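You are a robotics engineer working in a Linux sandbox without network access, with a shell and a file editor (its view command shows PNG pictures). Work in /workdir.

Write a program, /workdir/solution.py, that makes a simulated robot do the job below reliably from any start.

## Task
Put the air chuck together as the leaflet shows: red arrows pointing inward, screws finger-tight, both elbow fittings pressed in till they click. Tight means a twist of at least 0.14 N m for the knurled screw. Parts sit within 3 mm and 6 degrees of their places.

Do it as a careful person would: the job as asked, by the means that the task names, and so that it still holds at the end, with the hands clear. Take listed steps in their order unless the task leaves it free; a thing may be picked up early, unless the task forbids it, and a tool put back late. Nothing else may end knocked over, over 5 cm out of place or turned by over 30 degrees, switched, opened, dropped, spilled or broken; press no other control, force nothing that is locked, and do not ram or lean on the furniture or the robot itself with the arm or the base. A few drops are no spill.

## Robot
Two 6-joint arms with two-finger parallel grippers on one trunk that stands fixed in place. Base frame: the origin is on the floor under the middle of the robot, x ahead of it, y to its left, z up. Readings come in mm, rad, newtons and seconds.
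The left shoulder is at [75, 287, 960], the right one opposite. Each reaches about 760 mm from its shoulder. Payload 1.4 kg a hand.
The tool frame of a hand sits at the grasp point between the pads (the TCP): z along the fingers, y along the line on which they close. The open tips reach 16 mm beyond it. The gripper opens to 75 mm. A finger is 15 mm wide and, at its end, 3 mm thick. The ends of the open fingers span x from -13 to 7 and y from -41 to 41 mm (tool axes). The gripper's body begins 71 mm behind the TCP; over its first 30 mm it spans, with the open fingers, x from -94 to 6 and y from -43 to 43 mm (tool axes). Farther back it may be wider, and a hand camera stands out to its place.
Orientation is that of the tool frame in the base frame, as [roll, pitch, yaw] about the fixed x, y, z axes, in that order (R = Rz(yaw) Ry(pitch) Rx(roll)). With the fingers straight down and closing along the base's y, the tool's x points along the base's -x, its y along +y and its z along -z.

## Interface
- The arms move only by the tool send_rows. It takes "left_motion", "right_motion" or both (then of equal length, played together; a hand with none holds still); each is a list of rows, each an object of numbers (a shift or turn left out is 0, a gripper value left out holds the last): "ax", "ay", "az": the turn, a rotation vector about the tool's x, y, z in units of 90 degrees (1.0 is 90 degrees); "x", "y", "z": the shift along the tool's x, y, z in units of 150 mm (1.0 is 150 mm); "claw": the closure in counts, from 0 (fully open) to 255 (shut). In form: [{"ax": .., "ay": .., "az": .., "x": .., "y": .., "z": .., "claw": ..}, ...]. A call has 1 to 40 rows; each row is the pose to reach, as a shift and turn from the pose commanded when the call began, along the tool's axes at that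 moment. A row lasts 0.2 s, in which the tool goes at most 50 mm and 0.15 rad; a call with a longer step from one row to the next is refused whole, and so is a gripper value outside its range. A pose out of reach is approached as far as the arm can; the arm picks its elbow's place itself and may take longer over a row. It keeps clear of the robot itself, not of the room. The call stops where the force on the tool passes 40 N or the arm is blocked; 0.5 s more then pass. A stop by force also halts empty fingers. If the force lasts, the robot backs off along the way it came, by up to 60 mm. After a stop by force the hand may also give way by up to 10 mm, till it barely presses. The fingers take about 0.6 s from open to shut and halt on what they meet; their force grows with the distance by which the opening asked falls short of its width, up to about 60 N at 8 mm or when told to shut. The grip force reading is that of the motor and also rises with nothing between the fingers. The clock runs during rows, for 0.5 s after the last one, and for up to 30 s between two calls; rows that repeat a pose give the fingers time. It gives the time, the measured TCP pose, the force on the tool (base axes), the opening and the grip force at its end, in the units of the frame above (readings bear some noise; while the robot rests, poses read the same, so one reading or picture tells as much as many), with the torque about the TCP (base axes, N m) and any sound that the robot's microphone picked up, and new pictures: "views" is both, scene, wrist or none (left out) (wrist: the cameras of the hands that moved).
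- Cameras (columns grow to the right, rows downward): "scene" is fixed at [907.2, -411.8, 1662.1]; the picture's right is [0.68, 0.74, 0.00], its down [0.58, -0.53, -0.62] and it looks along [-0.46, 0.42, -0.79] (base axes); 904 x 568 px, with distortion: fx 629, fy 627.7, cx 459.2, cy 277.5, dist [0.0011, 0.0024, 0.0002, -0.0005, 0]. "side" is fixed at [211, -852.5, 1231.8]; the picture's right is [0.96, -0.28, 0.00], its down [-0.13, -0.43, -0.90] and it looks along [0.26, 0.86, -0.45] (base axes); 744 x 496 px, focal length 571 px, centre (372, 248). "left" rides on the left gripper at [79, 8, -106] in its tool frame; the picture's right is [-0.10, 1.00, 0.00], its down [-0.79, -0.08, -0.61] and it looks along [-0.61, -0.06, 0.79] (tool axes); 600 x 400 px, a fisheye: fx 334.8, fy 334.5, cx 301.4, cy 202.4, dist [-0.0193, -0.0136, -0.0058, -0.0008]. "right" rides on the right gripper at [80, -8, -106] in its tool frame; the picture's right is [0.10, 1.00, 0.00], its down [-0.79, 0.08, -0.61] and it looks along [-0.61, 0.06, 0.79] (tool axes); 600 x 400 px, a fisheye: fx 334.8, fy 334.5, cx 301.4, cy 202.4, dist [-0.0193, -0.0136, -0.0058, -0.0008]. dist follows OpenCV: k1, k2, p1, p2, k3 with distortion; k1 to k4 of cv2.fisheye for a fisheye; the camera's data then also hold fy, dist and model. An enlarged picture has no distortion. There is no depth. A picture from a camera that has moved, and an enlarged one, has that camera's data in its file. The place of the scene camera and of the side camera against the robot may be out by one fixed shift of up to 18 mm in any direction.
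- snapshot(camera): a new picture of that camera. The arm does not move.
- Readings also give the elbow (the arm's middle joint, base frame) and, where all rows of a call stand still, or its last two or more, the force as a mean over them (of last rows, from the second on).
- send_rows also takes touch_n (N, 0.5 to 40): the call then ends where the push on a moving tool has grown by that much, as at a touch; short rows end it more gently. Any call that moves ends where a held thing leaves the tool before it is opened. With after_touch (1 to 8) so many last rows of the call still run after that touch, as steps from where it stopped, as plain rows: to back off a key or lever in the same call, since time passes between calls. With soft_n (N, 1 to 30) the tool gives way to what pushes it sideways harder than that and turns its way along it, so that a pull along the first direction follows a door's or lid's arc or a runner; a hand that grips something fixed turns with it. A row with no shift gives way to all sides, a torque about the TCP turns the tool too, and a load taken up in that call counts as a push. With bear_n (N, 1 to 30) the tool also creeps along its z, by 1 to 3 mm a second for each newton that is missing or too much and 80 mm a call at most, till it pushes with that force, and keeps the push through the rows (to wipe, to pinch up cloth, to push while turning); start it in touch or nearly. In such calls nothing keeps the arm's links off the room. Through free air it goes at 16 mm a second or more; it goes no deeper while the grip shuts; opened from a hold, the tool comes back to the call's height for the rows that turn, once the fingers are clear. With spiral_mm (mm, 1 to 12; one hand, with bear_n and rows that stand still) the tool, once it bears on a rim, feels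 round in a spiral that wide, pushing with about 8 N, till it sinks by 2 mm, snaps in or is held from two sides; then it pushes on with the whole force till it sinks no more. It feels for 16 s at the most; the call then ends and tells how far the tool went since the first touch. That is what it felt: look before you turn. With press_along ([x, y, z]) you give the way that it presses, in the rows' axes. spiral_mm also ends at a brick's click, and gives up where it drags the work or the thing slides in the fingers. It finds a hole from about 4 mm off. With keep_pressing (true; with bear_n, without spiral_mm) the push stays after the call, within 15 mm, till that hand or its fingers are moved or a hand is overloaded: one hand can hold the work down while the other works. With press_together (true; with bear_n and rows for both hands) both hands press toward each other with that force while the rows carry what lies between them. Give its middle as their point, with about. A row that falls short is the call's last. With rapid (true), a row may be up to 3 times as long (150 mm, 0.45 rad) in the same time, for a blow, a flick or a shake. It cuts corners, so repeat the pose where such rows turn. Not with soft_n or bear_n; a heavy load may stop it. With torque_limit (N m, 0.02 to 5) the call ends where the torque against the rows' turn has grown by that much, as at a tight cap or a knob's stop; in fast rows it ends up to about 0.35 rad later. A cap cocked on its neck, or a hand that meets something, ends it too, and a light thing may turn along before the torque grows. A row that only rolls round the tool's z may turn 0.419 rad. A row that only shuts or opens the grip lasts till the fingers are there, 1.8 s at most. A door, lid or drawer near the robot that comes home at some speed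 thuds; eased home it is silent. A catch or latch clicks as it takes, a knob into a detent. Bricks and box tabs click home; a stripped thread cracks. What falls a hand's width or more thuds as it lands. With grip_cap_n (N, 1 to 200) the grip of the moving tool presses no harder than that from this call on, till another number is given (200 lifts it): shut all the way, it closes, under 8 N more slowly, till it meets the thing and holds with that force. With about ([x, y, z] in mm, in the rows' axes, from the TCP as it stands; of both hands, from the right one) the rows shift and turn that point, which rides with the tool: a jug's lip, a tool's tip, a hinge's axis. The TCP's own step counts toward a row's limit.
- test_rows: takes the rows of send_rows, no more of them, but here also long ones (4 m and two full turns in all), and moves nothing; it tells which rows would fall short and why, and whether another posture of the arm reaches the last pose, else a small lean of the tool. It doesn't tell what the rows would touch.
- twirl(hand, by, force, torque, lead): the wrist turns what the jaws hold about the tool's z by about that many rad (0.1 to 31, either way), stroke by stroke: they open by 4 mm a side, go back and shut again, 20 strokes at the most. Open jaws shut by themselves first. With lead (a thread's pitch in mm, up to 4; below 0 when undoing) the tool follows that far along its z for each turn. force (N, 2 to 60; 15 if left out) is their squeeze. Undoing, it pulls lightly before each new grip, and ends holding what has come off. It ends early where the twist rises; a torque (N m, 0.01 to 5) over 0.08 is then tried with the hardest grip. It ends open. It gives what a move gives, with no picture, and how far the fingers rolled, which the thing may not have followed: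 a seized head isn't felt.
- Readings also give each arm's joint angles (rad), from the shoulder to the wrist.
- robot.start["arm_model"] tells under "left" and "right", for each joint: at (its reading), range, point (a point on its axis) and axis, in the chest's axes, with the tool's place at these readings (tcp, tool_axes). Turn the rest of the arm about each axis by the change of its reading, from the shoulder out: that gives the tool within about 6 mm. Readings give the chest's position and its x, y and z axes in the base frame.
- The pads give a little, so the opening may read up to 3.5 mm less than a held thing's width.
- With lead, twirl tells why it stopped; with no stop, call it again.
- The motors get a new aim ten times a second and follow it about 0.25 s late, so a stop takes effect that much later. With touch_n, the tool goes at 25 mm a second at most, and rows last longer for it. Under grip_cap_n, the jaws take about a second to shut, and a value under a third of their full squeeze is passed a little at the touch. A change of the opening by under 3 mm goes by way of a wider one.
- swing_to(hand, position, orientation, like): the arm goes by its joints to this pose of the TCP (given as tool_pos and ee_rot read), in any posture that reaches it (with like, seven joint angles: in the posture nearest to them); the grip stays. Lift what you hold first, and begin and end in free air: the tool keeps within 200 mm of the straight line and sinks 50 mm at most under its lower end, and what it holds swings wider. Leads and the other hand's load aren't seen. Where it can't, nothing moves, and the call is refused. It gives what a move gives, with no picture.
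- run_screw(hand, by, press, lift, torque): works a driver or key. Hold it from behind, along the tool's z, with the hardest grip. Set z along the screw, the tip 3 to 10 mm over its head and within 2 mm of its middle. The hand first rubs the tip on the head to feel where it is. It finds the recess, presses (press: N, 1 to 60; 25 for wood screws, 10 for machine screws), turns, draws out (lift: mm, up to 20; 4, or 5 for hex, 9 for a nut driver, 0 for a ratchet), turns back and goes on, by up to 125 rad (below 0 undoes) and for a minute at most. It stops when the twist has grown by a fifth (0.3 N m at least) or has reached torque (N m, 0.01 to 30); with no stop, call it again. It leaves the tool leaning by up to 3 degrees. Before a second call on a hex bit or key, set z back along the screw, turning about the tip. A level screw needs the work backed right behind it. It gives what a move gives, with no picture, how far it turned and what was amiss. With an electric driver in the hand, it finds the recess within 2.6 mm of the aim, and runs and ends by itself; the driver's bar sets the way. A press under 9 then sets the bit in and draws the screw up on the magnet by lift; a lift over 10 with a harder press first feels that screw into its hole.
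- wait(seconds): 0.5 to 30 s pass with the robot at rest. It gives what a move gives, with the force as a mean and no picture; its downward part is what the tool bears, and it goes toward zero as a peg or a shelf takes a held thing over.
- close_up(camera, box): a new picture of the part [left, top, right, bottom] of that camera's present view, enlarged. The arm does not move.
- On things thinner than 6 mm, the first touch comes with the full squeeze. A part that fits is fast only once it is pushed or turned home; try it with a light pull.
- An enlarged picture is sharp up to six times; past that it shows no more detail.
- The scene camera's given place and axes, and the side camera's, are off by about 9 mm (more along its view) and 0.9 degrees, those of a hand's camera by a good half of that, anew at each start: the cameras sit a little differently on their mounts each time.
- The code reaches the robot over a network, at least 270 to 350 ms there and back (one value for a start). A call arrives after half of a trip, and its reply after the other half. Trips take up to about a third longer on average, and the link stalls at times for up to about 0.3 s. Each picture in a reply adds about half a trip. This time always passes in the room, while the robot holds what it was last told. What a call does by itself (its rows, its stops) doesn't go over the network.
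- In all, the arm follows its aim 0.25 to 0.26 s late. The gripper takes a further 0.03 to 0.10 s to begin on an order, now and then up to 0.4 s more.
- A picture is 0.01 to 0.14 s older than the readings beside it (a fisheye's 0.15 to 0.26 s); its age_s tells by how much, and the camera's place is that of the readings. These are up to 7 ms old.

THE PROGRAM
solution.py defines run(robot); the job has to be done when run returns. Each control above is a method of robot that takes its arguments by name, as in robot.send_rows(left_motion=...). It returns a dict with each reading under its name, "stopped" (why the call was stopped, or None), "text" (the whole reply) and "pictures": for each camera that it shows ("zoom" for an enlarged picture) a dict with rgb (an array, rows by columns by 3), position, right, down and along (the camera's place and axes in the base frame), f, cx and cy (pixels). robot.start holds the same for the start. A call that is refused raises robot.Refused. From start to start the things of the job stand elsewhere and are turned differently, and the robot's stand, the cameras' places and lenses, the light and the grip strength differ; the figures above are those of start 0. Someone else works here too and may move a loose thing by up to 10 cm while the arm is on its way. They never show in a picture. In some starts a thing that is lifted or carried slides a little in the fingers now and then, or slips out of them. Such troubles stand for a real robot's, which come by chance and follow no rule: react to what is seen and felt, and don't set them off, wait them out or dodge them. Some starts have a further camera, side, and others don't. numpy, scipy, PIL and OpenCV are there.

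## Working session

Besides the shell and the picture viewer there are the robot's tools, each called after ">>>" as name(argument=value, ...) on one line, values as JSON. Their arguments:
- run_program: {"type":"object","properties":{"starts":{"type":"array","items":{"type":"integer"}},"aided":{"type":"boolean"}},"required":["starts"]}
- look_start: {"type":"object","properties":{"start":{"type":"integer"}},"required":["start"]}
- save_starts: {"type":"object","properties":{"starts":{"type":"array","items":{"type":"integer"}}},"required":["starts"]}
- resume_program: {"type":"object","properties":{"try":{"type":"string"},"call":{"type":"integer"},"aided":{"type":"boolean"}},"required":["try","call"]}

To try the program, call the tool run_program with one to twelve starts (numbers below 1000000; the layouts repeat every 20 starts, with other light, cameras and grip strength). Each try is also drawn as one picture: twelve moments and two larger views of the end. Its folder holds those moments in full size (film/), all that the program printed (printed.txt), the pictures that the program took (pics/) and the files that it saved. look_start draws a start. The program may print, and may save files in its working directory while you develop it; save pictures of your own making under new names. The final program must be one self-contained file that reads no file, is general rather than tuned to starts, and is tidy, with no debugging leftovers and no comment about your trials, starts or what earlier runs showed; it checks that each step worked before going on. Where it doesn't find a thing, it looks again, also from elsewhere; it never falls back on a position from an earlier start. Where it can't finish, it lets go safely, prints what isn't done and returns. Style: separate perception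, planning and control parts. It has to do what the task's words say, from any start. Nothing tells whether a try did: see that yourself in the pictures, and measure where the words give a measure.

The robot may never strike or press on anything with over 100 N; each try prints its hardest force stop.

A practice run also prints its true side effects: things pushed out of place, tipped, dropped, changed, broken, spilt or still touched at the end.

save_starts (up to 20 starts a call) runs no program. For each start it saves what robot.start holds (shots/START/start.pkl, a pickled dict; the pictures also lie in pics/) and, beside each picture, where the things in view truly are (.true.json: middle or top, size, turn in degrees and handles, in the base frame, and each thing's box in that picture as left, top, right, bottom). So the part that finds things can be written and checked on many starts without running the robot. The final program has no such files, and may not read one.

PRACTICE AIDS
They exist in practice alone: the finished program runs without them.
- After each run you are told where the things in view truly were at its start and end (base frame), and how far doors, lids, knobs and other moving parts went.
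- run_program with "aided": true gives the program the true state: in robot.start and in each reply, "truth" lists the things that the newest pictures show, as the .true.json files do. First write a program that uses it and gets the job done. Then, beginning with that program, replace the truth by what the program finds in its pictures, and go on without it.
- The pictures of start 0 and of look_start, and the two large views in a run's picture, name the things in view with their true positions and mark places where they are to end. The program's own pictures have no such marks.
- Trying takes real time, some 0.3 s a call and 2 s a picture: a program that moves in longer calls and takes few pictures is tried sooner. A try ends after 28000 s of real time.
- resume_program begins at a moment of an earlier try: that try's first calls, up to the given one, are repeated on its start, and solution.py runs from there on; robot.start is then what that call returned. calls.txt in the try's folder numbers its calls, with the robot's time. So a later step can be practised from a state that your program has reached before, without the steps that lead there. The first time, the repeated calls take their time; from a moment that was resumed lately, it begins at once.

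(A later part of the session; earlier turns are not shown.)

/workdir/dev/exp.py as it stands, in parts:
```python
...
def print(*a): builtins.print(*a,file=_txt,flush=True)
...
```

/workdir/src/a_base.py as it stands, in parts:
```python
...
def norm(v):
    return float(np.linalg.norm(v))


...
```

>>> run_program(starts=[100,101,102,103,104,105,106,107,108,109,110,111])

```text
start 100: the program ran to its end; ended at 3181 s after 1099 calls; force stops 0; side effects: none; picture: runs/023_start100/film.png
truly, at the start (base frame, mm): green spring middle [411.0, 381.0, 768.0], turned -90.0 degrees; green spring middle [411.0, 326.0, 768.0], turned -90.0 degrees; green spring middle [412.0, 271.0, 768.0], turned -90.0 degrees; bronze piston middle [619.0, 408.0, 748.0], turned -96.0 degrees; wedge slide middle [436.0, 212.0, 764.0], turned 4.0 degrees; wedge slide middle [437.0, 160.0, 764.0], turned -4.0 degrees; red seal ring middle [642.0, 214.0, 757.0], turned -100.0 degrees; chuck cover middle [595.0, -257.0, 759.0], turned -101.0 degrees; locating block middle [392.0, -203.0, 769.0], turned 3.0 degrees; locating block middle [392.0, -247.0, 769.0], turned -3.0 degrees; locating block middle [392.0, -291.0, 769.0], turned 3.0 degrees; locating block middle [392.0, -335.0, 770.0], turned -3.0 degrees; knurled screw middle [448.0, -218.0, 761.0], turned -90.0 degrees; knurled screw middle [448.0, -288.0, 761.0], turned -90.0 degrees; knurled screw middle [448.0, -358.0, 761.0], turned -90.0 degrees; knurled screw middle [447.0, -428.0, 761.0], turned -90.0 degrees
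truly, at the end (base frame, mm): green spring middle [551.0, -24.0, 762.0], turned -144.0 degrees; green spring middle [551.0, 25.0, 762.0], turned -2.0 degrees; green spring middle [593.0, 0.0, 762.0], turned -168.0 degrees; bronze piston middle [565.0, -1.0, 781.0], turned -95.0 degrees; wedge slide middle [565.0, -41.0, 795.0], turned -90.0 degrees; wedge slide middle [565.0, 41.0, 795.0], turned 90.0 degrees; red seal ring middle [565.0, 0.0, 799.0], turned -121.0 degrees; chuck cover middle [565.0, -1.0, 807.0], turned -90.0 degrees; locating block middle [607.0, -1.0, 818.0], turned -1.0 degrees; locating block middle [565.0, 42.0, 818.0], turned -90.0 degrees; locating block middle [565.0, -42.0, 818.0], turned 90.0 degrees; locating block middle [523.0, -1.0, 818.0], turned 0.0 degrees; knurled screw middle [607.0, 42.0, 810.0], turned -76.0 degrees; knurled screw middle [607.0, -43.0, 810.0], turned -126.0 degrees; knurled screw middle [523.0, 42.0, 810.0], turned -79.0 degrees; knurled screw middle [523.0, -43.0, 810.0], turned -127.0 degrees
not done []

start 101: the program ran to its end; ended at 3092 s after 1065 calls; force stops 0; side effects: none; picture: runs/023_start101/film.png
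truly, at the start (base frame, mm): green spring middle [385.0, 437.0, 768.0], turned -84.0 degrees; green spring middle [391.0, 383.0, 768.0], turned -84.0 degrees; green spring middle [397.0, 328.0, 768.0], turned -84.0 degrees; bronze piston middle [587.0, 424.0, 748.0], turned -84.0 degrees; wedge slide middle [427.0, 271.0, 764.0], turned 10.0 degrees; wedge slide middle [433.0, 219.0, 764.0], turned 2.0 degrees; red seal ring middle [633.0, 262.0, 757.0], turned -93.0 degrees; chuck cover middle [606.0, -246.0, 759.0], turned -91.0 degrees; locating block middle [388.0, -222.0, 769.0], turned 11.0 degrees; locating block middle [394.0, -266.0, 769.0], turned 5.0 degrees; locating block middle [400.0, -310.0, 769.0], turned 11.0 degrees; locating block middle [406.0, -353.0, 770.0], turned 5.0 degrees; knurled screw middle [446.0, -229.0, 761.0], turned -82.0 degrees; knurled screw middle [455.0, -299.0, 761.0], turned -82.0 degrees; knurled screw middle [465.0, -368.0, 761.0], turned -82.0 degrees; knurled screw middle [475.0, -437.0, 761.0], turned -82.0 degrees
truly, at the end (base frame, mm): green spring middle [551.0, -24.0, 762.0], turned -146.0 degrees; green spring middle [551.0, 24.0, 762.0], turned 8.0 degrees; green spring middle [593.0, -1.0, 762.0], turned -32.0 degrees; bronze piston middle [565.0, 0.0, 781.0], turned -94.0 degrees; wedge slide middle [564.0, -38.0, 795.0], turned -88.0 degrees; wedge slide middle [564.0, 36.0, 795.0], turned 88.0 degrees; red seal ring middle [565.0, 0.0, 799.0], turned -125.0 degrees; chuck cover middle [565.0, 0.0, 807.0], turned -90.0 degrees; locating block middle [565.0, -42.0, 818.0], turned -90.0 degrees; locating block middle [523.0, 0.0, 818.0], turned 0.0 degrees; locating block middle [608.0, 0.0, 818.0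], turned -1.0 degrees; locating block middle [565.0, 42.0, 818.0], turned 90.0 degrees; knurled screw middle [607.0, 42.0, 810.0], turned -71.0 degrees; knurled screw middle [607.0, -43.0, 810.0], turned -89.0 degrees; knurled screw middle [523.0, 42.0, 810.0], turned -75.0 degrees; knurled screw middle [523.0, -43.0, 810.0], turned -105.0 degrees
not done []

start 102: the program ran to its end; ended at 1549 s after 520 calls; force stops 0; side effects: none; picture: runs/023_start102/film.png
truly, at the start (base frame, mm): green spring middle [413.0, 449.0, 768.0], turned -86.0 degrees; green spring middle [416.0, 394.0, 768.0], turned -86.0 degrees; green spring middle [420.0, 339.0, 768.0], turned -86.0 degrees; bronze piston middle [640.0, 416.0, 748.0], turned -84.0 degrees; wedge slide middle [448.0, 281.0, 764.0], turned 8.0 degrees; wedge slide middle [451.0, 229.0, 764.0], turned 0.0 degrees; red seal ring middle [624.0, 209.0, 757.0], turned -103.0 degrees; chuck cover middle [633.0, -264.0, 759.0], turned -79.0 degrees; locating block middle [424.0, -179.0, 769.0], turned -6.0 degrees; locating block middle [416.0, -222.0, 769.0], turned -12.0 degrees; locating block middle [409.0, -265.0, 769.0], turned -6.0 degrees; locating block middle [402.0, -309.0, 770.0], turned -12.0 degrees; knurled screw middle [476.0, -203.0, 761.0], turned -99.0 degrees; knurled screw middle [465.0, -272.0, 761.0], turned -99.0 degrees; knurled screw middle [453.0, -341.0, 761.0], turned -99.0 degrees; knurled screw middle [442.0, -410.0, 761.0], turned -99.0 degrees
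truly, at the end (base frame, mm): green spring middle [550.0, -25.0, 762.0], turned -158.0 degrees; green spring middle [551.0, 25.0, 762.0], turned 6.0 degrees; green spring middle [593.0, 0.0, 762.0], turned -96.0 degrees; bronze piston middle [565.0, 1.0, 781.0], turned -79.0 degrees; wedge slide middle [564.0, -41.0, 795.0], turned -88.0 degrees; wedge slide middle [565.0, 41.0, 795.0], turned 91.0 degrees; red seal ring middle [568.0, -13.0, 805.0], turned -132.0 degrees; chuck cover middle [567.0, 13.0, 815.0], turned -87.0 degrees; locating block middle [424.0, -179.0, 769.0], turned -6.0 degrees; locating block middle [416.0, -222.0, 769.0], turned -12.0 degrees; locating block middle [409.0, -265.0, 769.0], turned -6.0 degrees; locating block middle [402.0, -309.0, 770.0], turned -12.0 degrees; knurled screw middle [476.0, -203.0, 761.0], turned -99.0 degrees; knurled screw middle [465.0, -272.0, 761.0], turned -99.0 degrees; knurled screw middle [453.0, -341.0, 761.0], turned -99.0 degrees; knurled screw middle [442.0, -410.0, 761.0], turned -99.0 degrees
not done [7]

start 103: the program ran to its end; ended at 3102 s after 1083 calls; force stops 0; side effects: none; picture: runs/023_start103/film.png
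truly, at the start (base frame, mm): green spring middle [382.0, 425.0, 768.0], turned -87.0 degrees; green spring middle [384.0, 370.0, 768.0], turned -87.0 degrees; green spring middle [387.0, 315.0, 768.0], turned -87.0 degrees; bronze piston middle [689.0, 373.0, 748.0], turned -81.0 degrees; wedge slide middle [414.0, 257.0, 764.0], turned 7.0 degrees; wedge slide middle [416.0, 205.0, 764.0], turned -1.0 degrees; red seal ring middle [622.0, 204.0, 757.0], turned -101.0 degrees; chuck cover middle [638.0, -250.0, 759.0], turned -76.0 degrees; locating block middle [383.0, -186.0, 769.0], turned 11.0 degrees; locating block middle [390.0, -229.0, 769.0], turned 5.0 degrees; locating block middle [396.0, -273.0, 769.0], turned 11.0 degrees; locating block middle [402.0, -317.0, 770.0], turned 5.0 degrees; knurled screw middle [441.0, -193.0, 761.0], turned -82.0 degrees; knurled screw middle [451.0, -262.0, 761.0], turned -82.0 degrees; knurled screw middle [461.0, -331.0, 761.0], turned -82.0 degrees; knurled screw middle [471.0, -401.0, 761.0], turned -82.0 degrees
truly, at the end (base frame, mm): green spring middle [552.0, -24.0, 762.0], turned -145.0 degrees; green spring middle [551.0, 24.0, 762.0], turned 1.0 degrees; green spring middle [593.0, 0.0, 762.0], turned -34.0 degrees; bronze piston middle [565.0, -1.0, 781.0], turned -83.0 degrees; wedge slide middle [406.0, 46.0, 746.0], turned -98.0 degrees; wedge slide middle [565.0, 39.0, 795.0], turned 90.0 degrees; red seal ring middle [622.0, 204.0, 757.0], turned -101.0 degrees; chuck cover middle [565.0, 0.0, 807.0], turned -90.0 degrees; locating block middle [608.0, 0.0, 818.0], turned 0.0 degrees; locating block middle [565.0, 42.0, 818.0], turned -90.0 degrees; locating block middle [565.0, -43.0,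 818.0], turned 90.0 degrees; locating block middle [523.0, 0.0, 818.0], turned 0.0 degrees; knurled screw middle [607.0, 42.0, 810.0], turned -54.0 degrees; knurled screw middle [607.0, -43.0, 810.0], turned -92.0 degrees; knurled screw middle [523.0, 42.0, 810.0], turned -71.0 degrees; knurled screw middle [523.0, -43.0, 810.0], turned -95.0 degrees
not done [5, 6]

start 104: the program ran to its end; ended at 3358 s after 1143 calls; force stops 1, the hardest at 40 N; side effects: none; picture: runs/023_start104/film.png
truly, at the start (base frame, mm): green spring middle [421.0, 395.0, 768.0], turned -97.0 degrees; green spring middle [414.0, 340.0, 768.0], turned -97.0 degrees; green spring middle [407.0, 285.0, 768.0], turned -97.0 degrees; bronze piston middle [613.0, 404.0, 748.0], turned -81.0 degrees; wedge slide middle [424.0, 223.0, 764.0], turned -3.0 degrees; wedge slide middle [417.0, 171.0, 764.0], turned -11.0 degrees; red seal ring middle [612.0, 224.0, 757.0], turned -97.0 degrees; chuck cover middle [615.0, -223.0, 759.0], turned -84.0 degrees; locating block middle [429.0, -195.0, 769.0], turned 3.0 degrees; locating block middle [429.0, -239.0, 769.0], turned -3.0 degrees; locating block middle [429.0, -283.0, 769.0], turned 3.0 degrees; locating block middle [429.0, -327.0, 770.0], turned -3.0 degrees; knurled screw middle [485.0, -210.0, 761.0], turned -90.0 degrees; knurled screw middle [485.0, -280.0, 761.0], turned -90.0 degrees; knurled screw middle [485.0, -350.0, 761.0], turned -90.0 degrees; knurled screw middle [485.0, -420.0, 761.0], turned -90.0 degrees
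truly, at the end (base frame, mm): green spring middle [551.0, -24.0, 762.0], turned -149.0 degrees; green spring middle [551.0, 23.0, 762.0], turned -28.0 degrees; green spring middle [593.0, 0.0, 762.0], turned -167.0 degrees; bronze piston middle [566.0, -2.0, 781.0], turned -79.0 degrees; wedge slide middle [564.0, -41.0, 795.0], turned -88.0 degrees; wedge slide middle [565.0, 41.0, 795.0], turned 90.0 degrees; red seal ring middle [565.0, 0.0, 799.0], turned -126.0 degrees; chuck cover middle [565.0, 0.0, 807.0], turned -90.0 degrees; locating block middle [607.0, 0.0, 818.0], turned -1.0 degrees; locating block middle [565.0, 42.0, 818.0], turned -91.0 degrees; locating block middle [565.0, -42.0, 818.0], turned 90.0 degrees; locating block middle [523.0, 0.0, 818.0], turned 0.0 degrees; knurled screw middle [607.0, 42.0, 810.0], turned -80.0 degrees; knurled screw middle [607.0, -43.0, 810.0], turned -117.0 degrees; knurled screw middle [523.0, 42.0, 810.0], turned -78.0 degrees; knurled screw middle [523.0, -43.0, 810.0], turned -111.0 degrees
not done [6]

start 105: the program ran to its end; ended at 3281 s after 1121 calls; force stops 1, the hardest at 40 N; side effects: none; picture: runs/023_start105/film.png
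truly, at the start (base frame, mm): green spring middle [386.0, 424.0, 768.0], turned -90.0 degrees; green spring middle [385.0, 369.0, 768.0], turned -90.0 degrees; green spring middle [385.0, 314.0, 768.0], turned -90.0 degrees; bronze piston middle [553.0, 417.0, 748.0], turned -127.0 degrees; wedge slide middle [409.0, 254.0, 764.0], turned 4.0 degrees; wedge slide middle [409.0, 202.0, 764.0], turned -4.0 degrees; red seal ring middle [609.0, 217.0, 757.0], turned -98.0 degrees; chuck cover middle [604.0, -233.0, 759.0], turned -85.0 degrees; locating block middle [393.0, -174.0, 769.0], turned 4.0 degrees; locating block middle [394.0, -218.0, 769.0], turned -2.0 degrees; locating block middle [395.0, -262.0, 769.0], turned 4.0 degrees; locating block middle [396.0, -306.0, 770.0], turned -2.0 degrees; knurled screw middle [449.0, -188.0, 761.0], turned -89.0 degrees; knurled screw middle [451.0, -258.0, 761.0], turned -89.0 degrees; knurled screw middle [452.0, -328.0, 761.0], turned -89.0 degrees; knurled screw middle [454.0, -398.0, 761.0], turned -89.0 degrees
truly, at the end (base frame, mm): green spring middle [551.0, -25.0, 762.0], turned -141.0 degrees; green spring middle [550.0, 24.0, 762.0], turned -1.0 degrees; green spring middle [593.0, 0.0, 762.0], turned -33.0 degrees; bronze piston middle [564.0, -1.0, 781.0], turned -127.0 degrees; wedge slide middle [565.0, -38.0, 795.0], turned -91.0 degrees; wedge slide middle [566.0, 41.0, 795.0], turned 92.0 degrees; red seal ring middle [565.0, 0.0, 799.0], turned -107.0 degrees; chuck cover middle [565.0, 0.0, 807.0], turned -90.0 degrees; locating block middle [607.0, 0.0, 818.0], turned -1.0 degrees; locating block middle [566.0, 42.0, 818.0], turned -90.0 degrees; locating block middle [565.0, -42.0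, 818.0], turned 89.0 degrees; locating block middle [523.0, 0.0, 818.0], turned 0.0 degrees; knurled screw middle [607.0, 42.0, 810.0], turned -78.0 degrees; knurled screw middle [607.0, -43.0, 810.0], turned -102.0 degrees; knurled screw middle [523.0, 42.0, 810.0], turned -79.0 degrees; knurled screw middle [523.0, -43.0, 810.0], turned -108.0 degrees
not done []

start 106: the program ran to its end; ended at 3193 s after 1089 calls; force stops 0; side effects: none; picture: runs/023_start106/film.png
truly, at the start (base frame, mm): green spring middle [427.0, 385.0, 768.0], turned -100.0 degrees; green spring middle [418.0, 331.0, 768.0], turned -100.0 degrees; green spring middle [408.0, 276.0, 768.0], turned -100.0 degrees; bronze piston middle [675.0, 409.0, 748.0], turned -86.0 degrees; wedge slide middle [422.0, 213.0, 764.0], turned -6.0 degrees; wedge slide middle [413.0, 162.0, 764.0], turned -14.0 degrees; red seal ring middle [637.0, 213.0, 757.0], turned -81.0 degrees; chuck cover middle [611.0, -258.0, 759.0], turned -69.0 degrees; locating block middle [386.0, -159.0, 769.0], turned 8.0 degrees; locating block middle [390.0, -203.0, 769.0], turned 2.0 degrees; locating block middle [394.0, -247.0, 769.0], turned 8.0 degrees; locating block middle [397.0, -291.0, 770.0], turned 2.0 degrees; knurled screw middle [443.0, -170.0, 761.0], turned -85.0 degrees; knurled screw middle [449.0, -239.0, 761.0], turned -85.0 degrees; knurled screw middle [455.0, -309.0, 761.0], turned -85.0 degrees; knurled screw middle [461.0, -379.0, 761.0], turned -85.0 degrees
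truly, at the end (base frame, mm): green spring middle [550.0, -25.0, 762.0], turned -159.0 degrees; green spring middle [552.0, 25.0, 762.0], turned -21.0 degrees; green spring middle [593.0, 1.0, 762.0], turned -164.0 degrees; bronze piston middle [565.0, 0.0, 781.0], turned -86.0 degrees; wedge slide middle [565.0, -40.0, 795.0], turned -89.0 degrees; wedge slide middle [566.0, 41.0, 795.0], turned 92.0 degrees; red seal ring middle [565.0, 0.0, 799.0], turned -113.0 degrees; chuck cover middle [565.0, -1.0, 807.0], turned -90.0 degrees; locating block middle [607.0, -1.0, 818.0], turned -1.0 degrees; locating block middle [565.0, 42.0, 818.0], turned -90.0 degrees; locating block middle [565.0, -42.0, 818.0], turned -90.0 degrees; locating block middle [523.0, 0.0, 818.0], turned 0.0 degrees; knurled screw middle [607.0, 42.0, 810.0], turned -76.0 degrees; knurled screw middle [607.0, -43.0, 810.0], turned -96.0 degrees; knurled screw middle [523.0, 42.0, 810.0], turned -77.0 degrees; knurled screw middle [523.0, -43.0, 810.0], turned -108.0 degrees
not done []

start 107: the program ran to its end; ended at 3628 s after 1259 calls; force stops 0; side effects: none; picture: runs/023_start107/film.png
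truly, at the start (base frame, mm): green spring middle [410.0, 403.0, 768.0], turned -90.0 degrees; green spring middle [410.0, 348.0, 768.0], turned -90.0 degrees; green spring middle [410.0, 293.0, 768.0], turned -90.0 degrees; bronze piston middle [674.0, 404.0, 748.0], turned -91.0 degrees; wedge slide middle [434.0, 233.0, 764.0], turned 4.0 degrees; wedge slide middle [435.0, 181.0, 764.0], turned -4.0 degrees; red seal ring middle [630.0, 245.0, 757.0], turned -99.0 degrees; chuck cover middle [629.0, -220.0, 759.0], turned -69.0 degrees; locating block middle [407.0, -166.0, 769.0], turned 0.0 degrees; locating block middle [405.0, -209.0, 769.0], turned -6.0 degrees; locating block middle [402.0, -253.0, 769.0], turned 0.0 degrees; locating block middle [399.0, -297.0, 770.0], turned -6.0 degrees; knurled screw middle [462.0, -184.0, 761.0], turned -93.0 degrees; knurled screw middle [458.0, -254.0, 761.0], turned -93.0 degrees; knurled screw middle [454.0, -324.0, 761.0], turned -93.0 degrees; knurled screw middle [450.0, -393.0, 761.0], turned -93.0 degrees
truly, at the end (base frame, mm): green spring middle [551.0, -24.0, 762.0], turned -140.0 degrees; green spring middle [552.0, 24.0, 762.0], turned 1.0 degrees; green spring middle [594.0, 0.0, 762.0], turned -160.0 degrees; bronze piston middle [565.0, 0.0, 781.0], turned -91.0 degrees; wedge slide middle [564.0, -34.0, 795.0], turned -87.0 degrees; wedge slide middle [565.0, 41.0, 795.0], turned 90.0 degrees; red seal ring middle [565.0, 0.0, 799.0], turned -129.0 degrees; chuck cover middle [565.0, 0.0, 807.0], turned -90.0 degrees; locating block middle [523.0, 0.0, 818.0], turned -1.0 degrees; locating block middle [607.0, 0.0, 818.0], turned 0.0 degrees; locating block middle [565.0, 42.0, 818.0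], turned -90.0 degrees; locating block middle [565.0, -43.0, 819.0], turned -73.0 degrees; knurled screw middle [607.0, 42.0, 810.0], turned -80.0 degrees; knurled screw middle [607.0, -43.0, 810.0], turned -95.0 degrees; knurled screw middle [523.0, 42.0, 810.0], turned -96.0 degrees; knurled screw middle [523.0, -43.0, 810.0], turned -106.0 degrees
not done []

start 108: the program ran to its end; ended at 3198 s after 1154 calls; force stops 2, the hardest at 40 N; side effects: none; picture: runs/023_start108/film.png
truly, at the start (base frame, mm): green spring middle [391.0, 423.0, 768.0], turned -84.0 degrees; green spring middle [397.0, 369.0, 768.0], turned -84.0 degrees; green spring middle [403.0, 314.0, 768.0], turned -84.0 degrees; bronze piston middle [589.0, 405.0, 748.0], turned -58.0 degrees; wedge slide middle [434.0, 257.0, 764.0], turned 10.0 degrees; wedge slide middle [440.0, 205.0, 764.0], turned 2.0 degrees; red seal ring middle [623.0, 211.0, 757.0], turned -92.0 degrees; chuck cover middle [646.0, -252.0, 759.0], turned -83.0 degrees; locating block middle [377.0, -159.0, 769.0], turned 11.0 degrees; locating block middle [383.0, -202.0, 769.0], turned 5.0 degrees; locating block middle [390.0, -246.0, 769.0], turned 11.0 degrees; locating block middle [396.0, -289.0, 770.0], turned 5.0 degrees; knurled screw middle [435.0, -165.0, 761.0], turned -82.0 degrees; knurled screw middle [445.0, -235.0, 761.0], turned -82.0 degrees; knurled screw middle [455.0, -304.0, 761.0], turned -82.0 degrees; knurled screw middle [465.0, -373.0, 761.0], turned -82.0 degrees
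truly, at the end (base frame, mm): green spring middle [550.0, -25.0, 762.0], turned -135.0 degrees; green spring middle [551.0, 24.0, 762.0], turned 9.0 degrees; green spring middle [594.0, 0.0, 762.0], turned -34.0 degrees; bronze piston middle [565.0, 0.0, 781.0], turned -69.0 degrees; wedge slide middle [564.0, -39.0, 795.0], turned -88.0 degrees; wedge slide middle [564.0, 38.0, 795.0], turned 88.0 degrees; red seal ring middle [565.0, 0.0, 799.0], turned -102.0 degrees; chuck cover middle [565.0, -1.0, 807.0], turned -90.0 degrees; locating block middle [607.0, 0.0, 818.0], turned 0.0 degrees; locating block middle [565.0, 41.0, 818.0], turned -89.0 degrees; locating block middle [565.0, -43.0, 819.0], turned 90.0 degrees; locating block middle [523.0, -1.0, 819.0], turned 0.0 degrees; knurled screw middle [607.0, 42.0, 810.0], turned -72.0 degrees; knurled screw middle [607.0, -43.0, 814.0], turned 38.0 degrees; knurled screw middle [556.0, -261.0, 755.0], turned -63.0 degrees; knurled screw middle [554.0, -147.0, 750.0], turned -64.0 degrees
not done [9, 10, 11]

start 109: the program ran to its end; ended at 3312 s after 1165 calls; force stops 0; side effects: none; picture: runs/023_start109/film.png
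truly, at the start (base frame, mm): green spring middle [403.0, 388.0, 768.0], turned -83.0 degrees; green spring middle [409.0, 334.0, 768.0], turned -83.0 degrees; green spring middle [416.0, 279.0, 768.0], turned -83.0 degrees; bronze piston middle [587.0, 417.0, 748.0], turned -94.0 degrees; wedge slide middle [447.0, 222.0, 764.0], turned 11.0 degrees; wedge slide middle [453.0, 170.0, 764.0], turned 3.0 degrees; red seal ring middle [653.0, 227.0, 757.0], turned -83.0 degrees; chuck cover middle [651.0, -244.0, 759.0], turned -78.0 degrees; locating block middle [397.0, -166.0, 769.0], turned 9.0 degrees; locating block middle [402.0, -209.0, 769.0], turned 3.0 degrees; locating block middle [406.0, -253.0, 769.0], turned 9.0 degrees; locating block middle [411.0, -297.0, 770.0], turned 3.0 degrees; knurled screw middle [454.0, -175.0, 761.0], turned -84.0 degrees; knurled screw middle [462.0, -244.0, 761.0], turned -84.0 degrees; knurled screw middle [469.0, -314.0, 761.0], turned -84.0 degrees; knurled screw middle [476.0, -384.0, 761.0], turned -84.0 degrees
truly, at the end (base frame, mm): green spring middle [551.0, -24.0, 762.0], turned -133.0 degrees; green spring middle [550.0, 24.0, 762.0], turned 10.0 degrees; green spring middle [593.0, -1.0, 762.0], turned -155.0 degrees; bronze piston middle [565.0, 0.0, 781.0], turned -95.0 degrees; wedge slide middle [565.0, -39.0, 795.0], turned -90.0 degrees; wedge slide middle [565.0, 40.0, 795.0], turned 90.0 degrees; red seal ring middle [565.0, 0.0, 799.0], turned -101.0 degrees; chuck cover middle [565.0, -1.0, 807.0], turned -90.0 degrees; locating block middle [607.0, -1.0, 818.0], turned 0.0 degrees; locating block middle [565.0, 41.0, 818.0], turned -90.0 degrees; locating block middle [565.0, -43.0,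 818.0], turned 90.0 degrees; locating block middle [523.0, -1.0, 818.0], turned 0.0 degrees; knurled screw middle [607.0, 42.0, 810.0], turned -84.0 degrees; knurled screw middle [607.0, -43.0, 810.0], turned -105.0 degrees; knurled screw middle [523.0, 42.0, 810.0], turned -76.0 degrees; knurled screw middle [523.0, -43.0, 810.0], turned -106.0 degrees
not done []

start 110: the program ran to its end; ended at 3013 s after 1008 calls; force stops 0; side effects: chuck key is still touched; picture: runs/023_start110/film.png
truly, at the start (base frame, mm): green spring middle [402.0, 401.0, 768.0], turned -83.0 degrees; green spring middle [409.0, 346.0, 768.0], turned -83.0 degrees; green spring middle [416.0, 292.0, 768.0], turned -83.0 degrees; bronze piston middle [597.0, 391.0, 748.0], turned -118.0 degrees; wedge slide middle [447.0, 235.0, 764.0], turned 11.0 degrees; wedge slide middle [454.0, 184.0, 764.0], turned 3.0 degrees; red seal ring middle [624.0, 209.0, 757.0], turned -88.0 degrees; chuck cover middle [630.0, -225.0, 759.0], turned -76.0 degrees; locating block middle [397.0, -145.0, 769.0], turned 4.0 degrees; locating block middle [397.0, -189.0, 769.0], turned -2.0 degrees; locating block middle [397.0, -233.0, 769.0], turned 4.0 degrees; locating block middle [398.0, -277.0, 770.0], turned -2.0 degrees; knurled screw middle [453.0, -159.0, 761.0], turned -89.0 degrees; knurled screw middle [453.0, -229.0, 761.0], turned -89.0 degrees; knurled screw middle [454.0, -299.0, 761.0], turned -89.0 degrees; knurled screw middle [455.0, -369.0, 761.0], turned -89.0 degrees
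truly, at the end (base frame, mm): green spring middle [551.0, -24.0, 762.0], turned -133.0 degrees; green spring middle [551.0, 25.0, 762.0], turned 8.0 degrees; green spring middle [592.0, 0.0, 762.0], turned -156.0 degrees; bronze piston middle [564.0, 0.0, 781.0], turned -128.0 degrees; wedge slide middle [564.0, -37.0, 795.0], turned -87.0 degrees; wedge slide middle [565.0, 41.0, 795.0], turned 89.0 degrees; red seal ring middle [565.0, 0.0, 799.0], turned -118.0 degrees; chuck cover middle [565.0, 0.0, 807.0], turned -90.0 degrees; locating block middle [396.0, -145.0, 769.0], turned 3.0 degrees; locating block middle [607.0, 0.0, 818.0], turned -1.0 degrees; locating block middle [554.0, 48.0, 984.0], turned -91.0 degrees; locating block middle [398.0, -277.0, 770.0], turned -3.0 degrees; knurled screw middle [607.0, 42.0, 810.0], turned -78.0 degrees; knurled screw middle [607.0, -43.0, 810.0], turned -88.0 degrees; knurled screw middle [523.0, 42.0, 810.0], turned -90.0 degrees; knurled screw middle [523.0, -43.0, 810.0], turned -100.0 degrees
Refused: row 9 steps farther than a row can; nothing moved

start 111: the program ran to its end; ended at 1662 s after 623 calls; force stops 14, the hardest at 40 N; side effects: none; picture: runs/023_start111/film.png
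truly, at the start (base frame, mm): green spring middle [390.0, 416.0, 768.0], turned -84.0 degrees; green spring middle [396.0, 361.0, 768.0], turned -84.0 degrees; green spring middle [402.0, 307.0, 768.0], turned -84.0 degrees; bronze piston middle [638.0, 426.0, 748.0], turned -65.0 degrees; wedge slide middle [432.0, 250.0, 764.0], turned 10.0 degrees; wedge slide middle [438.0, 198.0, 764.0], turned 2.0 degrees; red seal ring middle [646.0, 230.0, 757.0], turned -98.0 degrees; chuck cover middle [633.0, -235.0, 759.0], turned -91.0 degrees; locating block middle [411.0, -154.0, 769.0], turned -2.0 degrees; locating block middle [407.0, -198.0, 769.0], turned -8.0 degrees; locating block middle [403.0, -242.0, 769.0], turned -2.0 degrees; locating block middle [400.0, -286.0, 770.0], turned -8.0 degrees; knurled screw middle [466.0, -174.0, 761.0], turned -95.0 degrees; knurled screw middle [460.0, -244.0, 761.0], turned -95.0 degrees; knurled screw middle [453.0, -313.0, 761.0], turned -95.0 degrees; knurled screw middle [447.0, -383.0, 761.0], turned -95.0 degrees
truly, at the end (base frame, mm): green spring middle [551.0, -25.0, 762.0], turned -134.0 degrees; green spring middle [551.0, 24.0, 762.0], turned 8.0 degrees; green spring middle [593.0, 0.0, 762.0], turned -165.0 degrees; bronze piston middle [565.0, -1.0, 781.0], turned -66.0 degrees; wedge slide middle [565.0, -42.0, 795.0], turned -90.0 degrees; wedge slide middle [566.0, 41.0, 795.0], turned 92.0 degrees; red seal ring middle [565.0, -1.0, 799.0], turned -117.0 degrees; chuck cover middle [565.0, 0.0, 807.0], turned -90.0 degrees; locating block middle [411.0, -154.0, 769.0], turned -2.0 degrees; locating block middle [561.0, -42.0, 817.0], turned -90.0 degrees; locating block middle [523.0,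 0.0, 818.0], turned 0.0 degrees; locating block middle [400.0, -286.0, 770.0], turned -8.0 degrees; knurled screw middle [607.0, 42.0, 816.0], turned -64.0 degrees; knurled screw middle [523.0, -43.0, 816.0], turned -139.0 degrees; knurled screw middle [453.0, -313.0, 761.0], turned -95.0 degrees; knurled screw middle [447.0, -383.0, 761.0], turned -95.0 degrees
not done [4, 8, 9, 10, 11, 12, 13]
```

```bash
cd /workdir; for r in runs/023_start*; do echo "## $r $(grep CHECKPOINT $r/log.txt | tail -1)"; grep -E "=== SEAT|FAILURE|GIVEUP|LOST|Error|heard" $r/log.txt | grep -v "heard: snap" | awk '/SEAT/{s=$NF;next}{print "  s" s, $0}' | cut -c1-150; done
```

```text
## runs/023_start100 [1097 3168] CHECKPOINT done17 real 4782 cpu 335
  s1 [67 221] FAILURE the spring is not where it was
## runs/023_start101 [1063 3078] CHECKPOINT done17 real 4647 cpu 312
## runs/023_start102 [495 1435] CHECKPOINT lost495 real 2337 cpu 251
  s5 [271 760] FAILURE stopped in row 9 (left hand): the held thing left the tool; the commanded pose is now the measured one
  s5 [271 760] LOST slide [439.55 284.68 791.4 ] [-116.79  284.34  -12.27] 
  s5 [353 1018] FAILURE the chuck is not recognised
  s7 [491 1418] FAILURE stopped in row 8 (right hand): the held thing left the tool; the commanded pose is now the measured one
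  s7 [492 1421] LOST cover [565.18   8.95 826.95] [ 8.5   8.46 23.28] 
  s7 [518 1537] FAILURE no loose cover is found
  s7 [518 1537] GIVEUP 7 the cover could not be fitted
## runs/023_start103 [1081 3089] CHECKPOINT done17 real 4632 cpu 343
  s5 [238 673] FAILURE stopped in row 10 (right hand): the held thing left the tool; the commanded pose is now the measured one
  s5 [239 676] LOST slide [445.63   1.95 842.46] [-125.98   17.91   39.84] 
  s5 [265 767] FAILURE no loose slide is found
  s5 [265 767] GIVEUP 5 the slide could not be fitted
  s6 [265 767] FAILURE no grip takes the ring to its seat
  s6 [265 767] GIVEUP 6 the ring could not be fitted
## runs/023_start104 [1141 3345] CHECKPOINT done17 real 5277 cpu 347
  s6 [356 996] FAILURE stopped in row 3 (left hand): the force on the tool passed its limit at 40 N (the readings are from after the stop); the comman
  s6 [374 1065] FAILURE no loose ring is found
  s6 [374 1065] GIVEUP 6 the ring could not be fitted
## runs/023_start105 [1119 3268] CHECKPOINT done17 real 4758 cpu 362
  s6 [263 756] FAILURE stopped in row 7 (left hand): the force on the tool passed its limit at 40 N (the readings are from after the stop); the comman
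## runs/023_start106 [1087 3180] CHECKPOINT done17 real 4764 cpu 346
  s5 [281 795] FAILURE the chuck is not recognised
## runs/023_start107 [1257 3616] CHECKPOINT done17 real 5435 cpu 415
  s14 [988 2894] FAILURE the block is not where it was
  s14 [1005 2958] FAILURE the block is not where it was
  s14 [1119 3253] FAILURE the block does not go in
## runs/023_start108 [1152 3186] CHECKPOINT done17 real 4762 cpu 501
  s4 [175 514] FAILURE stopped in row 9 (left hand): the held thing left the tool; the commanded pose is now the measured one
  s4 [175 514] LOST slide [440.13 195.4  788.04] [-127.08  205.04  -14.23] 
  s7 [330 986] FAILURE stopped in row 11 (right hand): the held thing left the tool; the commanded pose is now the measured one
  s7 [331 988] LOST cover [ 625.35 -153.04  842.67] [  67.15 -138.45   40.4 ] 
  s7 [353 1078] FAILURE stopped in row 6 (right hand): the held thing left the tool; the commanded pose is now the measured one
  s7 [354 1080] LOST cover [ 629.81 -143.26  845.11] [  71.36 -128.55   42.84] 
  s9 [630 1895] FAILURE stopped in row 2 (right hand): the force on the tool passed its limit at 40 N (the readings are from after the stop); the comm
  s9 [727 2145] FAILURE stopped in row 7 (right hand): the force on the tool passed its limit at 40 N (the readings are from after the stop); the comm
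  s9 [861 2470] FAILURE the screw does not go in
  s9 [905 2597] FAILURE stopped in row 10 (right hand): the held thing left the tool; the commanded pose is now the measured one
  s9 [906 2600] LOST screw [610.76 -51.1  819.41] [ 49.91 -36.92  17.13] 
  s9 [926 2666] FAILURE no loose screw is found
  s9 [926 2666] GIVEUP 9 the screw could not be fitted
  s10 [938 2695] FAILURE no loose screw is found
  s10 [938 2695] GIVEUP 10 the screw could not be fitted
  s11 [950 2724] FAILURE no loose screw is found
  s11 [950 2724] GIVEUP 11 the screw could not be fitted
## runs/023_start109 [1163 3300] CHECKPOINT done17 real 5048 cpu 396
  s3 [147 430] FAILURE stopped in row 10 (left hand): the held thing left the tool; the commanded pose is now the measured one
  s3 [147 430] LOST piston [588.11 430.55 791.44] [ 37.04 420.83 -11.12] 
  s6 [291 845] FAILURE the ring is not in the fingers
## runs/023_start110 [1005 3008] CHECKPOINT held1005 real 4444 cpu 305
  s5 [263 767] FAILURE the chuck is not recognised
  s13 [1003 3005] FAILURE the chuck is not recognised
## runs/023_start111 [621 1649] CHECKPOINT done17 real 2650 cpu 266
  s4 [253 705] FAILURE stopped in row 10 (right hand): the force on the tool passed its limit at 40 N (the readings are from after the stop); the comm
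  s4 [255 710] GIVEUP 4 stopped in row 8 (right hand): the force on the tool passed its limit at 40 N (the readings are from after the stop); the comm
  s8 [435 1186] FAILURE stopped in row 11 (right hand): the force on the tool passed its limit at 40 N (the readings are from after the stop); the com
  s8 [437 1191] GIVEUP 8 stopped in row 5 (right hand): the force on the tool passed its limit at 40 N (the readings are from after the stop); the com
  s9 [438 1194] FAILURE stopped in row 4 (right hand): the force on the tool passed its limit at 40 N (the readings are from after the stop); the comm
  s9 [440 1198] GIVEUP 9 stopped in row 3 (right hand): the force on the tool passed its limit at 40 N (the readings are from after the stop); the com
  s10 [441 1202] FAILURE stopped in row 3 (right hand): the force on the tool passed its limit at 40 N (the readings are from after the stop); the com
  s10 [443 1207] GIVEUP 10 stopped in row 6 (right hand): the force on the tool passed its limit at 40 N (the readings are from after the stop); the c
  s11 [483 1310] FAILURE stopped in row 7 (right hand): the force on the tool passed its limit at 40 N (the readings are from after the stop); the com
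  s11 [485 1314] GIVEUP 11 stopped in row 2 (right hand): the force on the tool passed its limit at 40 N (the readings are from after the stop); the c
  s12 [486 1316] FAILURE stopped in row 4 (right hand): the force on the tool passed its limit at 40 N (the readings are from after the stop); the com
  s12 [488 1320] GIVEUP 12 stopped in row 3 (right hand): the force on the tool passed its limit at 40 N (the readings are from after the stop); the c
  s13 [489 1322] FAILURE stopped in row 3 (right hand): the force on the tool passed its limit at 40 N (the readings are from after the stop); the com
  s13 [491 1326] GIVEUP 13 stopped in row 2 (right hand): the force on the tool passed its limit at 40 N (the readings are from after the stop); the c
  s14 [493 1331] FAILURE the block is not where it was
```

```bash
cd /workdir
for r in runs/023_start*; do echo "## $r"; grep -E "INSPECT (slide)" $r/log.txt | sed -E 's/ +/ /g' | cut -c1-150; done; dev/L 023_start107 "SEAT 5" "register|look|grasp" | sed '/SEAT 6/q'
```

```text
## runs/023_start100
[249 720] INSPECT slide share 0.94 274 [ 0.42 -0.06 -0.74 0.83 -0.71 -0.38]
[286 811] INSPECT slide share 0.97 269 [ 0.07 0.33 -0.72 1.18 -0.62 0.3 ]
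## runs/023_start101
[220 629] INSPECT slide share 0.87 227 [-3.9 1.04 -0.24 -0.2 1.09 -2.7 ]
[255 742] INSPECT slide share 0.78 278 [-2.78 -0.16 -1.01 2.46 -0.82 2.18]
## runs/023_start102
[254 722] INSPECT slide share 0.85 251 [ 0.71 -0.44 -1.7 -0.98 -1.89 -0.53]
[394 1151] INSPECT slide share 0.90 207 [-0.32 -0.64 -0.65 0.72 -0.32 2.31]
## runs/023_start103
[214 595] INSPECT slide share 0.91 295 [-1.85 0.33 -0.66 0.9 -0.83 0. ]
## runs/023_start104
[219 644] INSPECT slide share 0.94 284 [ 0.99 0.16 -0.65 0.97 -2.33 0.84]
[325 910] INSPECT slide share 0.87 264 [-0.79 -0.72 -0.4 0.8 -0.6 2.28]
## runs/023_start105
[228 644] INSPECT slide share 0.93 256 [ 0.44 0.06 -0.77 0.31 -0.7 -1.01]
[262 742] INSPECT slide share 0.92 216 [-2.56 -0.45 -0.79 1.08 -0.42 1.6 ]
## runs/023_start106
[231 644] INSPECT slide share 0.94 206 [ 0.27 0.6 -0.84 0.07 -1.14 -2. ]
[333 966] INSPECT slide share 0.89 264 [-2.16 -0.76 -0.35 0.34 -0.08 2.09]
## runs/023_start107
[244 675] INSPECT slide share 0.89 272 [-0.01 -0.11 -0.84 0.1 -0.66 -0.64]
[295 810] INSPECT slide share 0.84 269 [-6.77 -1.11 -0.63 -0.16 -0.2 2.55]
## runs/023_start108
[236 710] INSPECT slide share 0.95 227 [-2.51 -0.21 -0.82 -0.56 -0.78 0.06]
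[280 835] INSPECT slide share 0.88 254 [-3.44 -0.77 -0.96 -1.03 -0.97 1.98]
## runs/023_start109
[242 707] INSPECT slide share 0.94 273 [ 0.55 -0.05 -0.76 0.46 -0.74 -0.66]
[273 797] INSPECT slide share 0.85 270 [-3.18 -0.82 -0.06 0.78 0.16 2.07]
## runs/023_start110
[211 605] INSPECT slide share 0.86 248 [ 0.61 0.52 -0.7 0.55 -1.3 -0.3 ]
[321 952] INSPECT slide share 0.87 269 [-4.25 -0.92 -0.89 -0.14 -0.85 2.65]
## runs/023_start111
[315 864] INSPECT slide share 0.91 278 [ 0.22 -0.19 -0.91 0.39 -0.87 0.36]
244 === SEAT 5
244 PLAN slide left True tilt 48 hd 4 -90 [-12. 0. 6.] 16 spare 3.6 5.5
250 gripped 15.1
255 measure share 0.79 208 change [-0.07 -0.13 0.38 0.55 -0.48 -0.44]
256 approach off [-0.71 0.66] turn [0.3 -0.14 0.23] height 0.1
258 approach off [0.11 -0.77] turn [-0.41 -0.73 -0.16] height -3.9
260 approach off [1.1 -0.62] turn [-0.17 -0.29 0.01] height 3.4
262 measure share 0.81 209 change [0.17 0.18 0.14 0.55 -0.58 0.1 ]
262 trim off [0.64 -0.49]
263 trim off [-0.98 0.52]
264 trim off [3.36 -1.18]
265 trim off [0.28 0.52]
266 landed [1.55 -0.35 0.4 ] [0.02 -0.72 -0.01]
267 swayed [1.5 -0.23 -0.23] [0.09 -1.34 -0.41]
268 swayed [1.82 0.64 -0.34] [0.11 -2.18 -0.72]
269 swayed [1.13 1.31 -1.25] [0.25 -3.19 -1.06]
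273 measure share 0.77 208 change [-0.5 0.06 -0.12 0.41 0. -0.12]
274 approach off [-1.58 -0.32] turn [0.32 1.28 -0.19] height 16.2
276 measure share 0.79 204 change [0.42 0.03 0.15 0.07 -0.04 0.01]
276 trim off [-1.79 -0.65]
277 trim off [-1.6 1.21]
278 trim off [1.38 -0.03]
279 trim off [-7.05 0.86]
281 landed [3.09 5.15 9.95] [1.13 -0.52 0.04]
282 swayed [-0.47 -1.45 -0.94] [0.37 -1.01 0.03]
283 swayed [-1.01 -5.02 -1.15] [-1.01 -0.91 -0.13]
284 swayed [-7.91 -0.92 -12.02] [-1.79 0.58 0.37]
285 bedded [-6.34 -0.4 0.04] [-2.19 1.13 0.64]
286 bedded [-6.27 -1.13 -0.16] [-2.2 1.4 0.88]
287 bedded [-6.09 -1.39 -0.59] [-2.16 1.8 1.04]
295 INSPECT slide share 0.84 269 [-6.77 -1.11 -0.63 -0.16 -0.2 2.55]
295 CHECKPOINT done5 real 1391 cpu 125
295 === SEAT 6
```

```bash
cd /workdir; python - <<'E'
import re,glob,numpy as np
np.set_printoptions(precision=1,suppress=True,linewidth=200)
D={}
for f in sorted(glob.glob('runs/023_start*/log.txt')):
    for l in open(f):
        m=re.search(r'INSPECT (\w+) share ([\d.]+) (\d+) \[(.*)\]',l)
        if m: D.setdefault(m[1],[]).append([int(f[14:17]),float(m[2]),int(m[3]),*map(float,m[4].split())])
for k,v in D.items():
    v=np.array(v);print(k,len(v),'share %.2f min %.2f'%(np.median(v[:,1]),v[:,1].min()),'median',np.median(v[:,3:],0),'mad',1.5*np.median(abs(v[:,3:]-np.median(v[:,3:],0)),0))
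    if k!='slide':
      for r in v:
        if r[1]<.6 or np.linalg.norm(r[3:6])>1.6 or np.linalg.norm(r[6:])>3: print('    ',r[0],r[1],r[2],r[3:])
E
grep -h proof runs/023_start*/log.txt | awk '{printf "%s/%s ",$4,$5}'; echo; grep -h "click?" runs/023_start*/log.txt | sed -E 's/ +/ /g' | cut -d' ' -f4- | cut -c1-60 | paste - - - | head
```

```text
spring 36 share 1.01 min 0.96 median [-0.4  0.   0.4 -0.2  0.7  0. ] mad [0.6 0.4 0.2 0.6 0.5 0. ]
piston 12 share 0.74 min 0.66 median [ 0.4 -0.3 -0.5  0.  -0.1 -0. ] mad [0.2 0.2 0.1 0.1 0.  0.1]
slide 22 share 0.90 min 0.78 median [-0.6 -0.2 -0.8  0.4 -0.7  0.3] mad [1.9 0.7 0.1 0.7 0.3 2. ]
ring 10 share 0.64 min 0.52 median [ 0.2  0.  -0.2 -0.1 -0.   0. ] mad [0.8 0.9 0.8 0.7 0.7 0. ]
     100.0 0.59 377.0 [ 0.1  1.8  3.5 -2.5 -0.6 -0. ]
     101.0 0.52 315.0 [-0.3  0.5 -0.3  0.4  0.4  0. ]
     102.0 0.65 412.0 [ 7.  10.3  2.2 -9.2  6.8 -0. ]
     110.0 0.55 321.0 [ 0.4 -0.2 -0.3  0.1 -0.1 -0. ]
     111.0 0.62 400.0 [-0.9 -2.9  3.2  3.2 -0.6 -0. ]
cover 11 share 0.83 min 0.62 median [ 0.   0.1 -0.2  0.   0.2  0. ] mad [0.3 0.2 0.1 0.2 0.1 0.2]
     111.0 0.81 1544.0 [0.2 0.4 3.5 1.6 2.4 0.1]
screw 37 share 0.86 min 0.78 median [ 0.2  0.3 -0.2  0.4 -0.7  0. ] mad [0.2 0.5 0.1 0.6 0.4 0.2]
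block 39 share 0.87 min 0.34 median [ 0.3  0.1 -0.   0.  -0.6 -0.2] mad [0.2 0.3 0.1 1.2 0.3 0.6]
     107.0 0.54 194.0 [  0.3   0.1   1.  -11.4  -0.5   0.2]
     111.0 0.34 164.0 [ 1.   1.4 -3.1  0.3 -2.9  3.6]
elbow 20 share 0.80 min 0.67 median [ 0.   0.1  0.4 -0.7 -0.1  0.2] mad [0.2 0.1 0.3 0.3 0.8 0.4]
     103.0 0.83 296.0 [-1.3  0.   1.  -0.7  2.2  0.8]
0.05/0.13 0.03/0.41 0.11/0.1 0.08/0.5 0.02/0.09 0.04/0.56 0.04/0.55 0.05/0.11 0.08/0.49 0.06/0.14 0.05/0.35 0.05/0.56 0.05/0.07 0.09/0.51 0.05/0.06 0.03/0.1 0.05/0.33 0.05/0.14 0.03/0.41 0.07/0.09 0.03/0.27 0.06/0.08 0.07/0.38 0.11/0.29 0.09/0.41 0.05/0.3 0.03/0.58 0.08/0.05 0.05/0.55 0.06/0.13 0.05/0.38 0.07/0.03 0.08/0.44 0.06/0.17 0.08/0.58 0.05/0.53 0.03/0.16 0.08/0.36 0.06/0.43 0.07/0.14 0.09/0.59 0.06/0.54 0.07/0.42 0.04/0.12 0.07/0.45 0.11/0.14 0.09/0.64 0.05/0.69 0.06/0.43 0.1/0.12 0.1/0.51 0.06/0.23 0.09/0.36 0.05/0.06 0.06/0.66 0.03/0.08 0.06/0.64 0.06/0.24 0.07/0.27 0.06/0.07 0.06/0.42 0.07/0.37 0.09/0.41 
12 [-105.98 23.44 -31.82] [1.2, 0.8, 9.9] snap	12 [-106.43 -26.66 -29.39] [-3.3, -2.2, 11.0] 	15 [-107.77 -25.53 -34.14] [-1.7, -1.3, 13.9] snap
12 [-107.63 23.05 -33. ] [-2.2, -1.7, 11.6] snap	12 [-107.71 -25.72 -32.57] [1.0, 0.1, 10.1] snap	12 [-106.75 24.98 -32.36] [-2.7, -2.6, 11.3] snap
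12 [-108.21 -24.51 -27.79] [-1.3, 0.6, 11.2] 	15 [-109.2 -23.64 -32.15] [1.3, 1.1, 15.4] snap	12 [-108.04 24.42 -33.19] [-0.1, 1.5, 13.1] snap
12 [-107.55 -26.11 -32.14] [2.7, 1.9, 14.2] snap	12 [-107.34 24.22 -32.66] [-2.3, -0.9, 10.9] snap	12 [-107.43 -25.09 -32.72] [1.6, -0.6, 11.1] snap
12 [-106.5 23.4 -32.36] [-0.7, -0.6, 10.2] snap	12 [-105.95 -27.26 -30.83] [0.0, 0.1, 8.7] snap	12 [-107.5 25.06 -31.56] [0.1, 0.4, 11.6] snap
12 [-107.34 -24.82 -31.59] [-2.7, -2.4, 9.1] snap	12 [-107.54 24.31 -29.7 ] [1.3, 1.9, 11.4] 	15 [-108.09 22.63 -34.81] [-6.1, -4.6, 13.6] snap
12 [-106.68 -26.88 -28.49] [-2.1, 0.2, 10.9] 	15 [-107.47 -26.29 -33.38] [0.5, 0.6, 15.1] snap	12 [-106.78 23.7 -29.74] [0.5, -0.4, 9.7] 
12 [-106.29 -26.61 -32.73] [-1.6, -1.0, 9.1] snap	12 [-107.63 23.68 -33.08] [0.1, 0.2, 10.6] snap	12 [-107.48 -27.01 -32.38] [-1.0, -1.4, 9.3] snap
```

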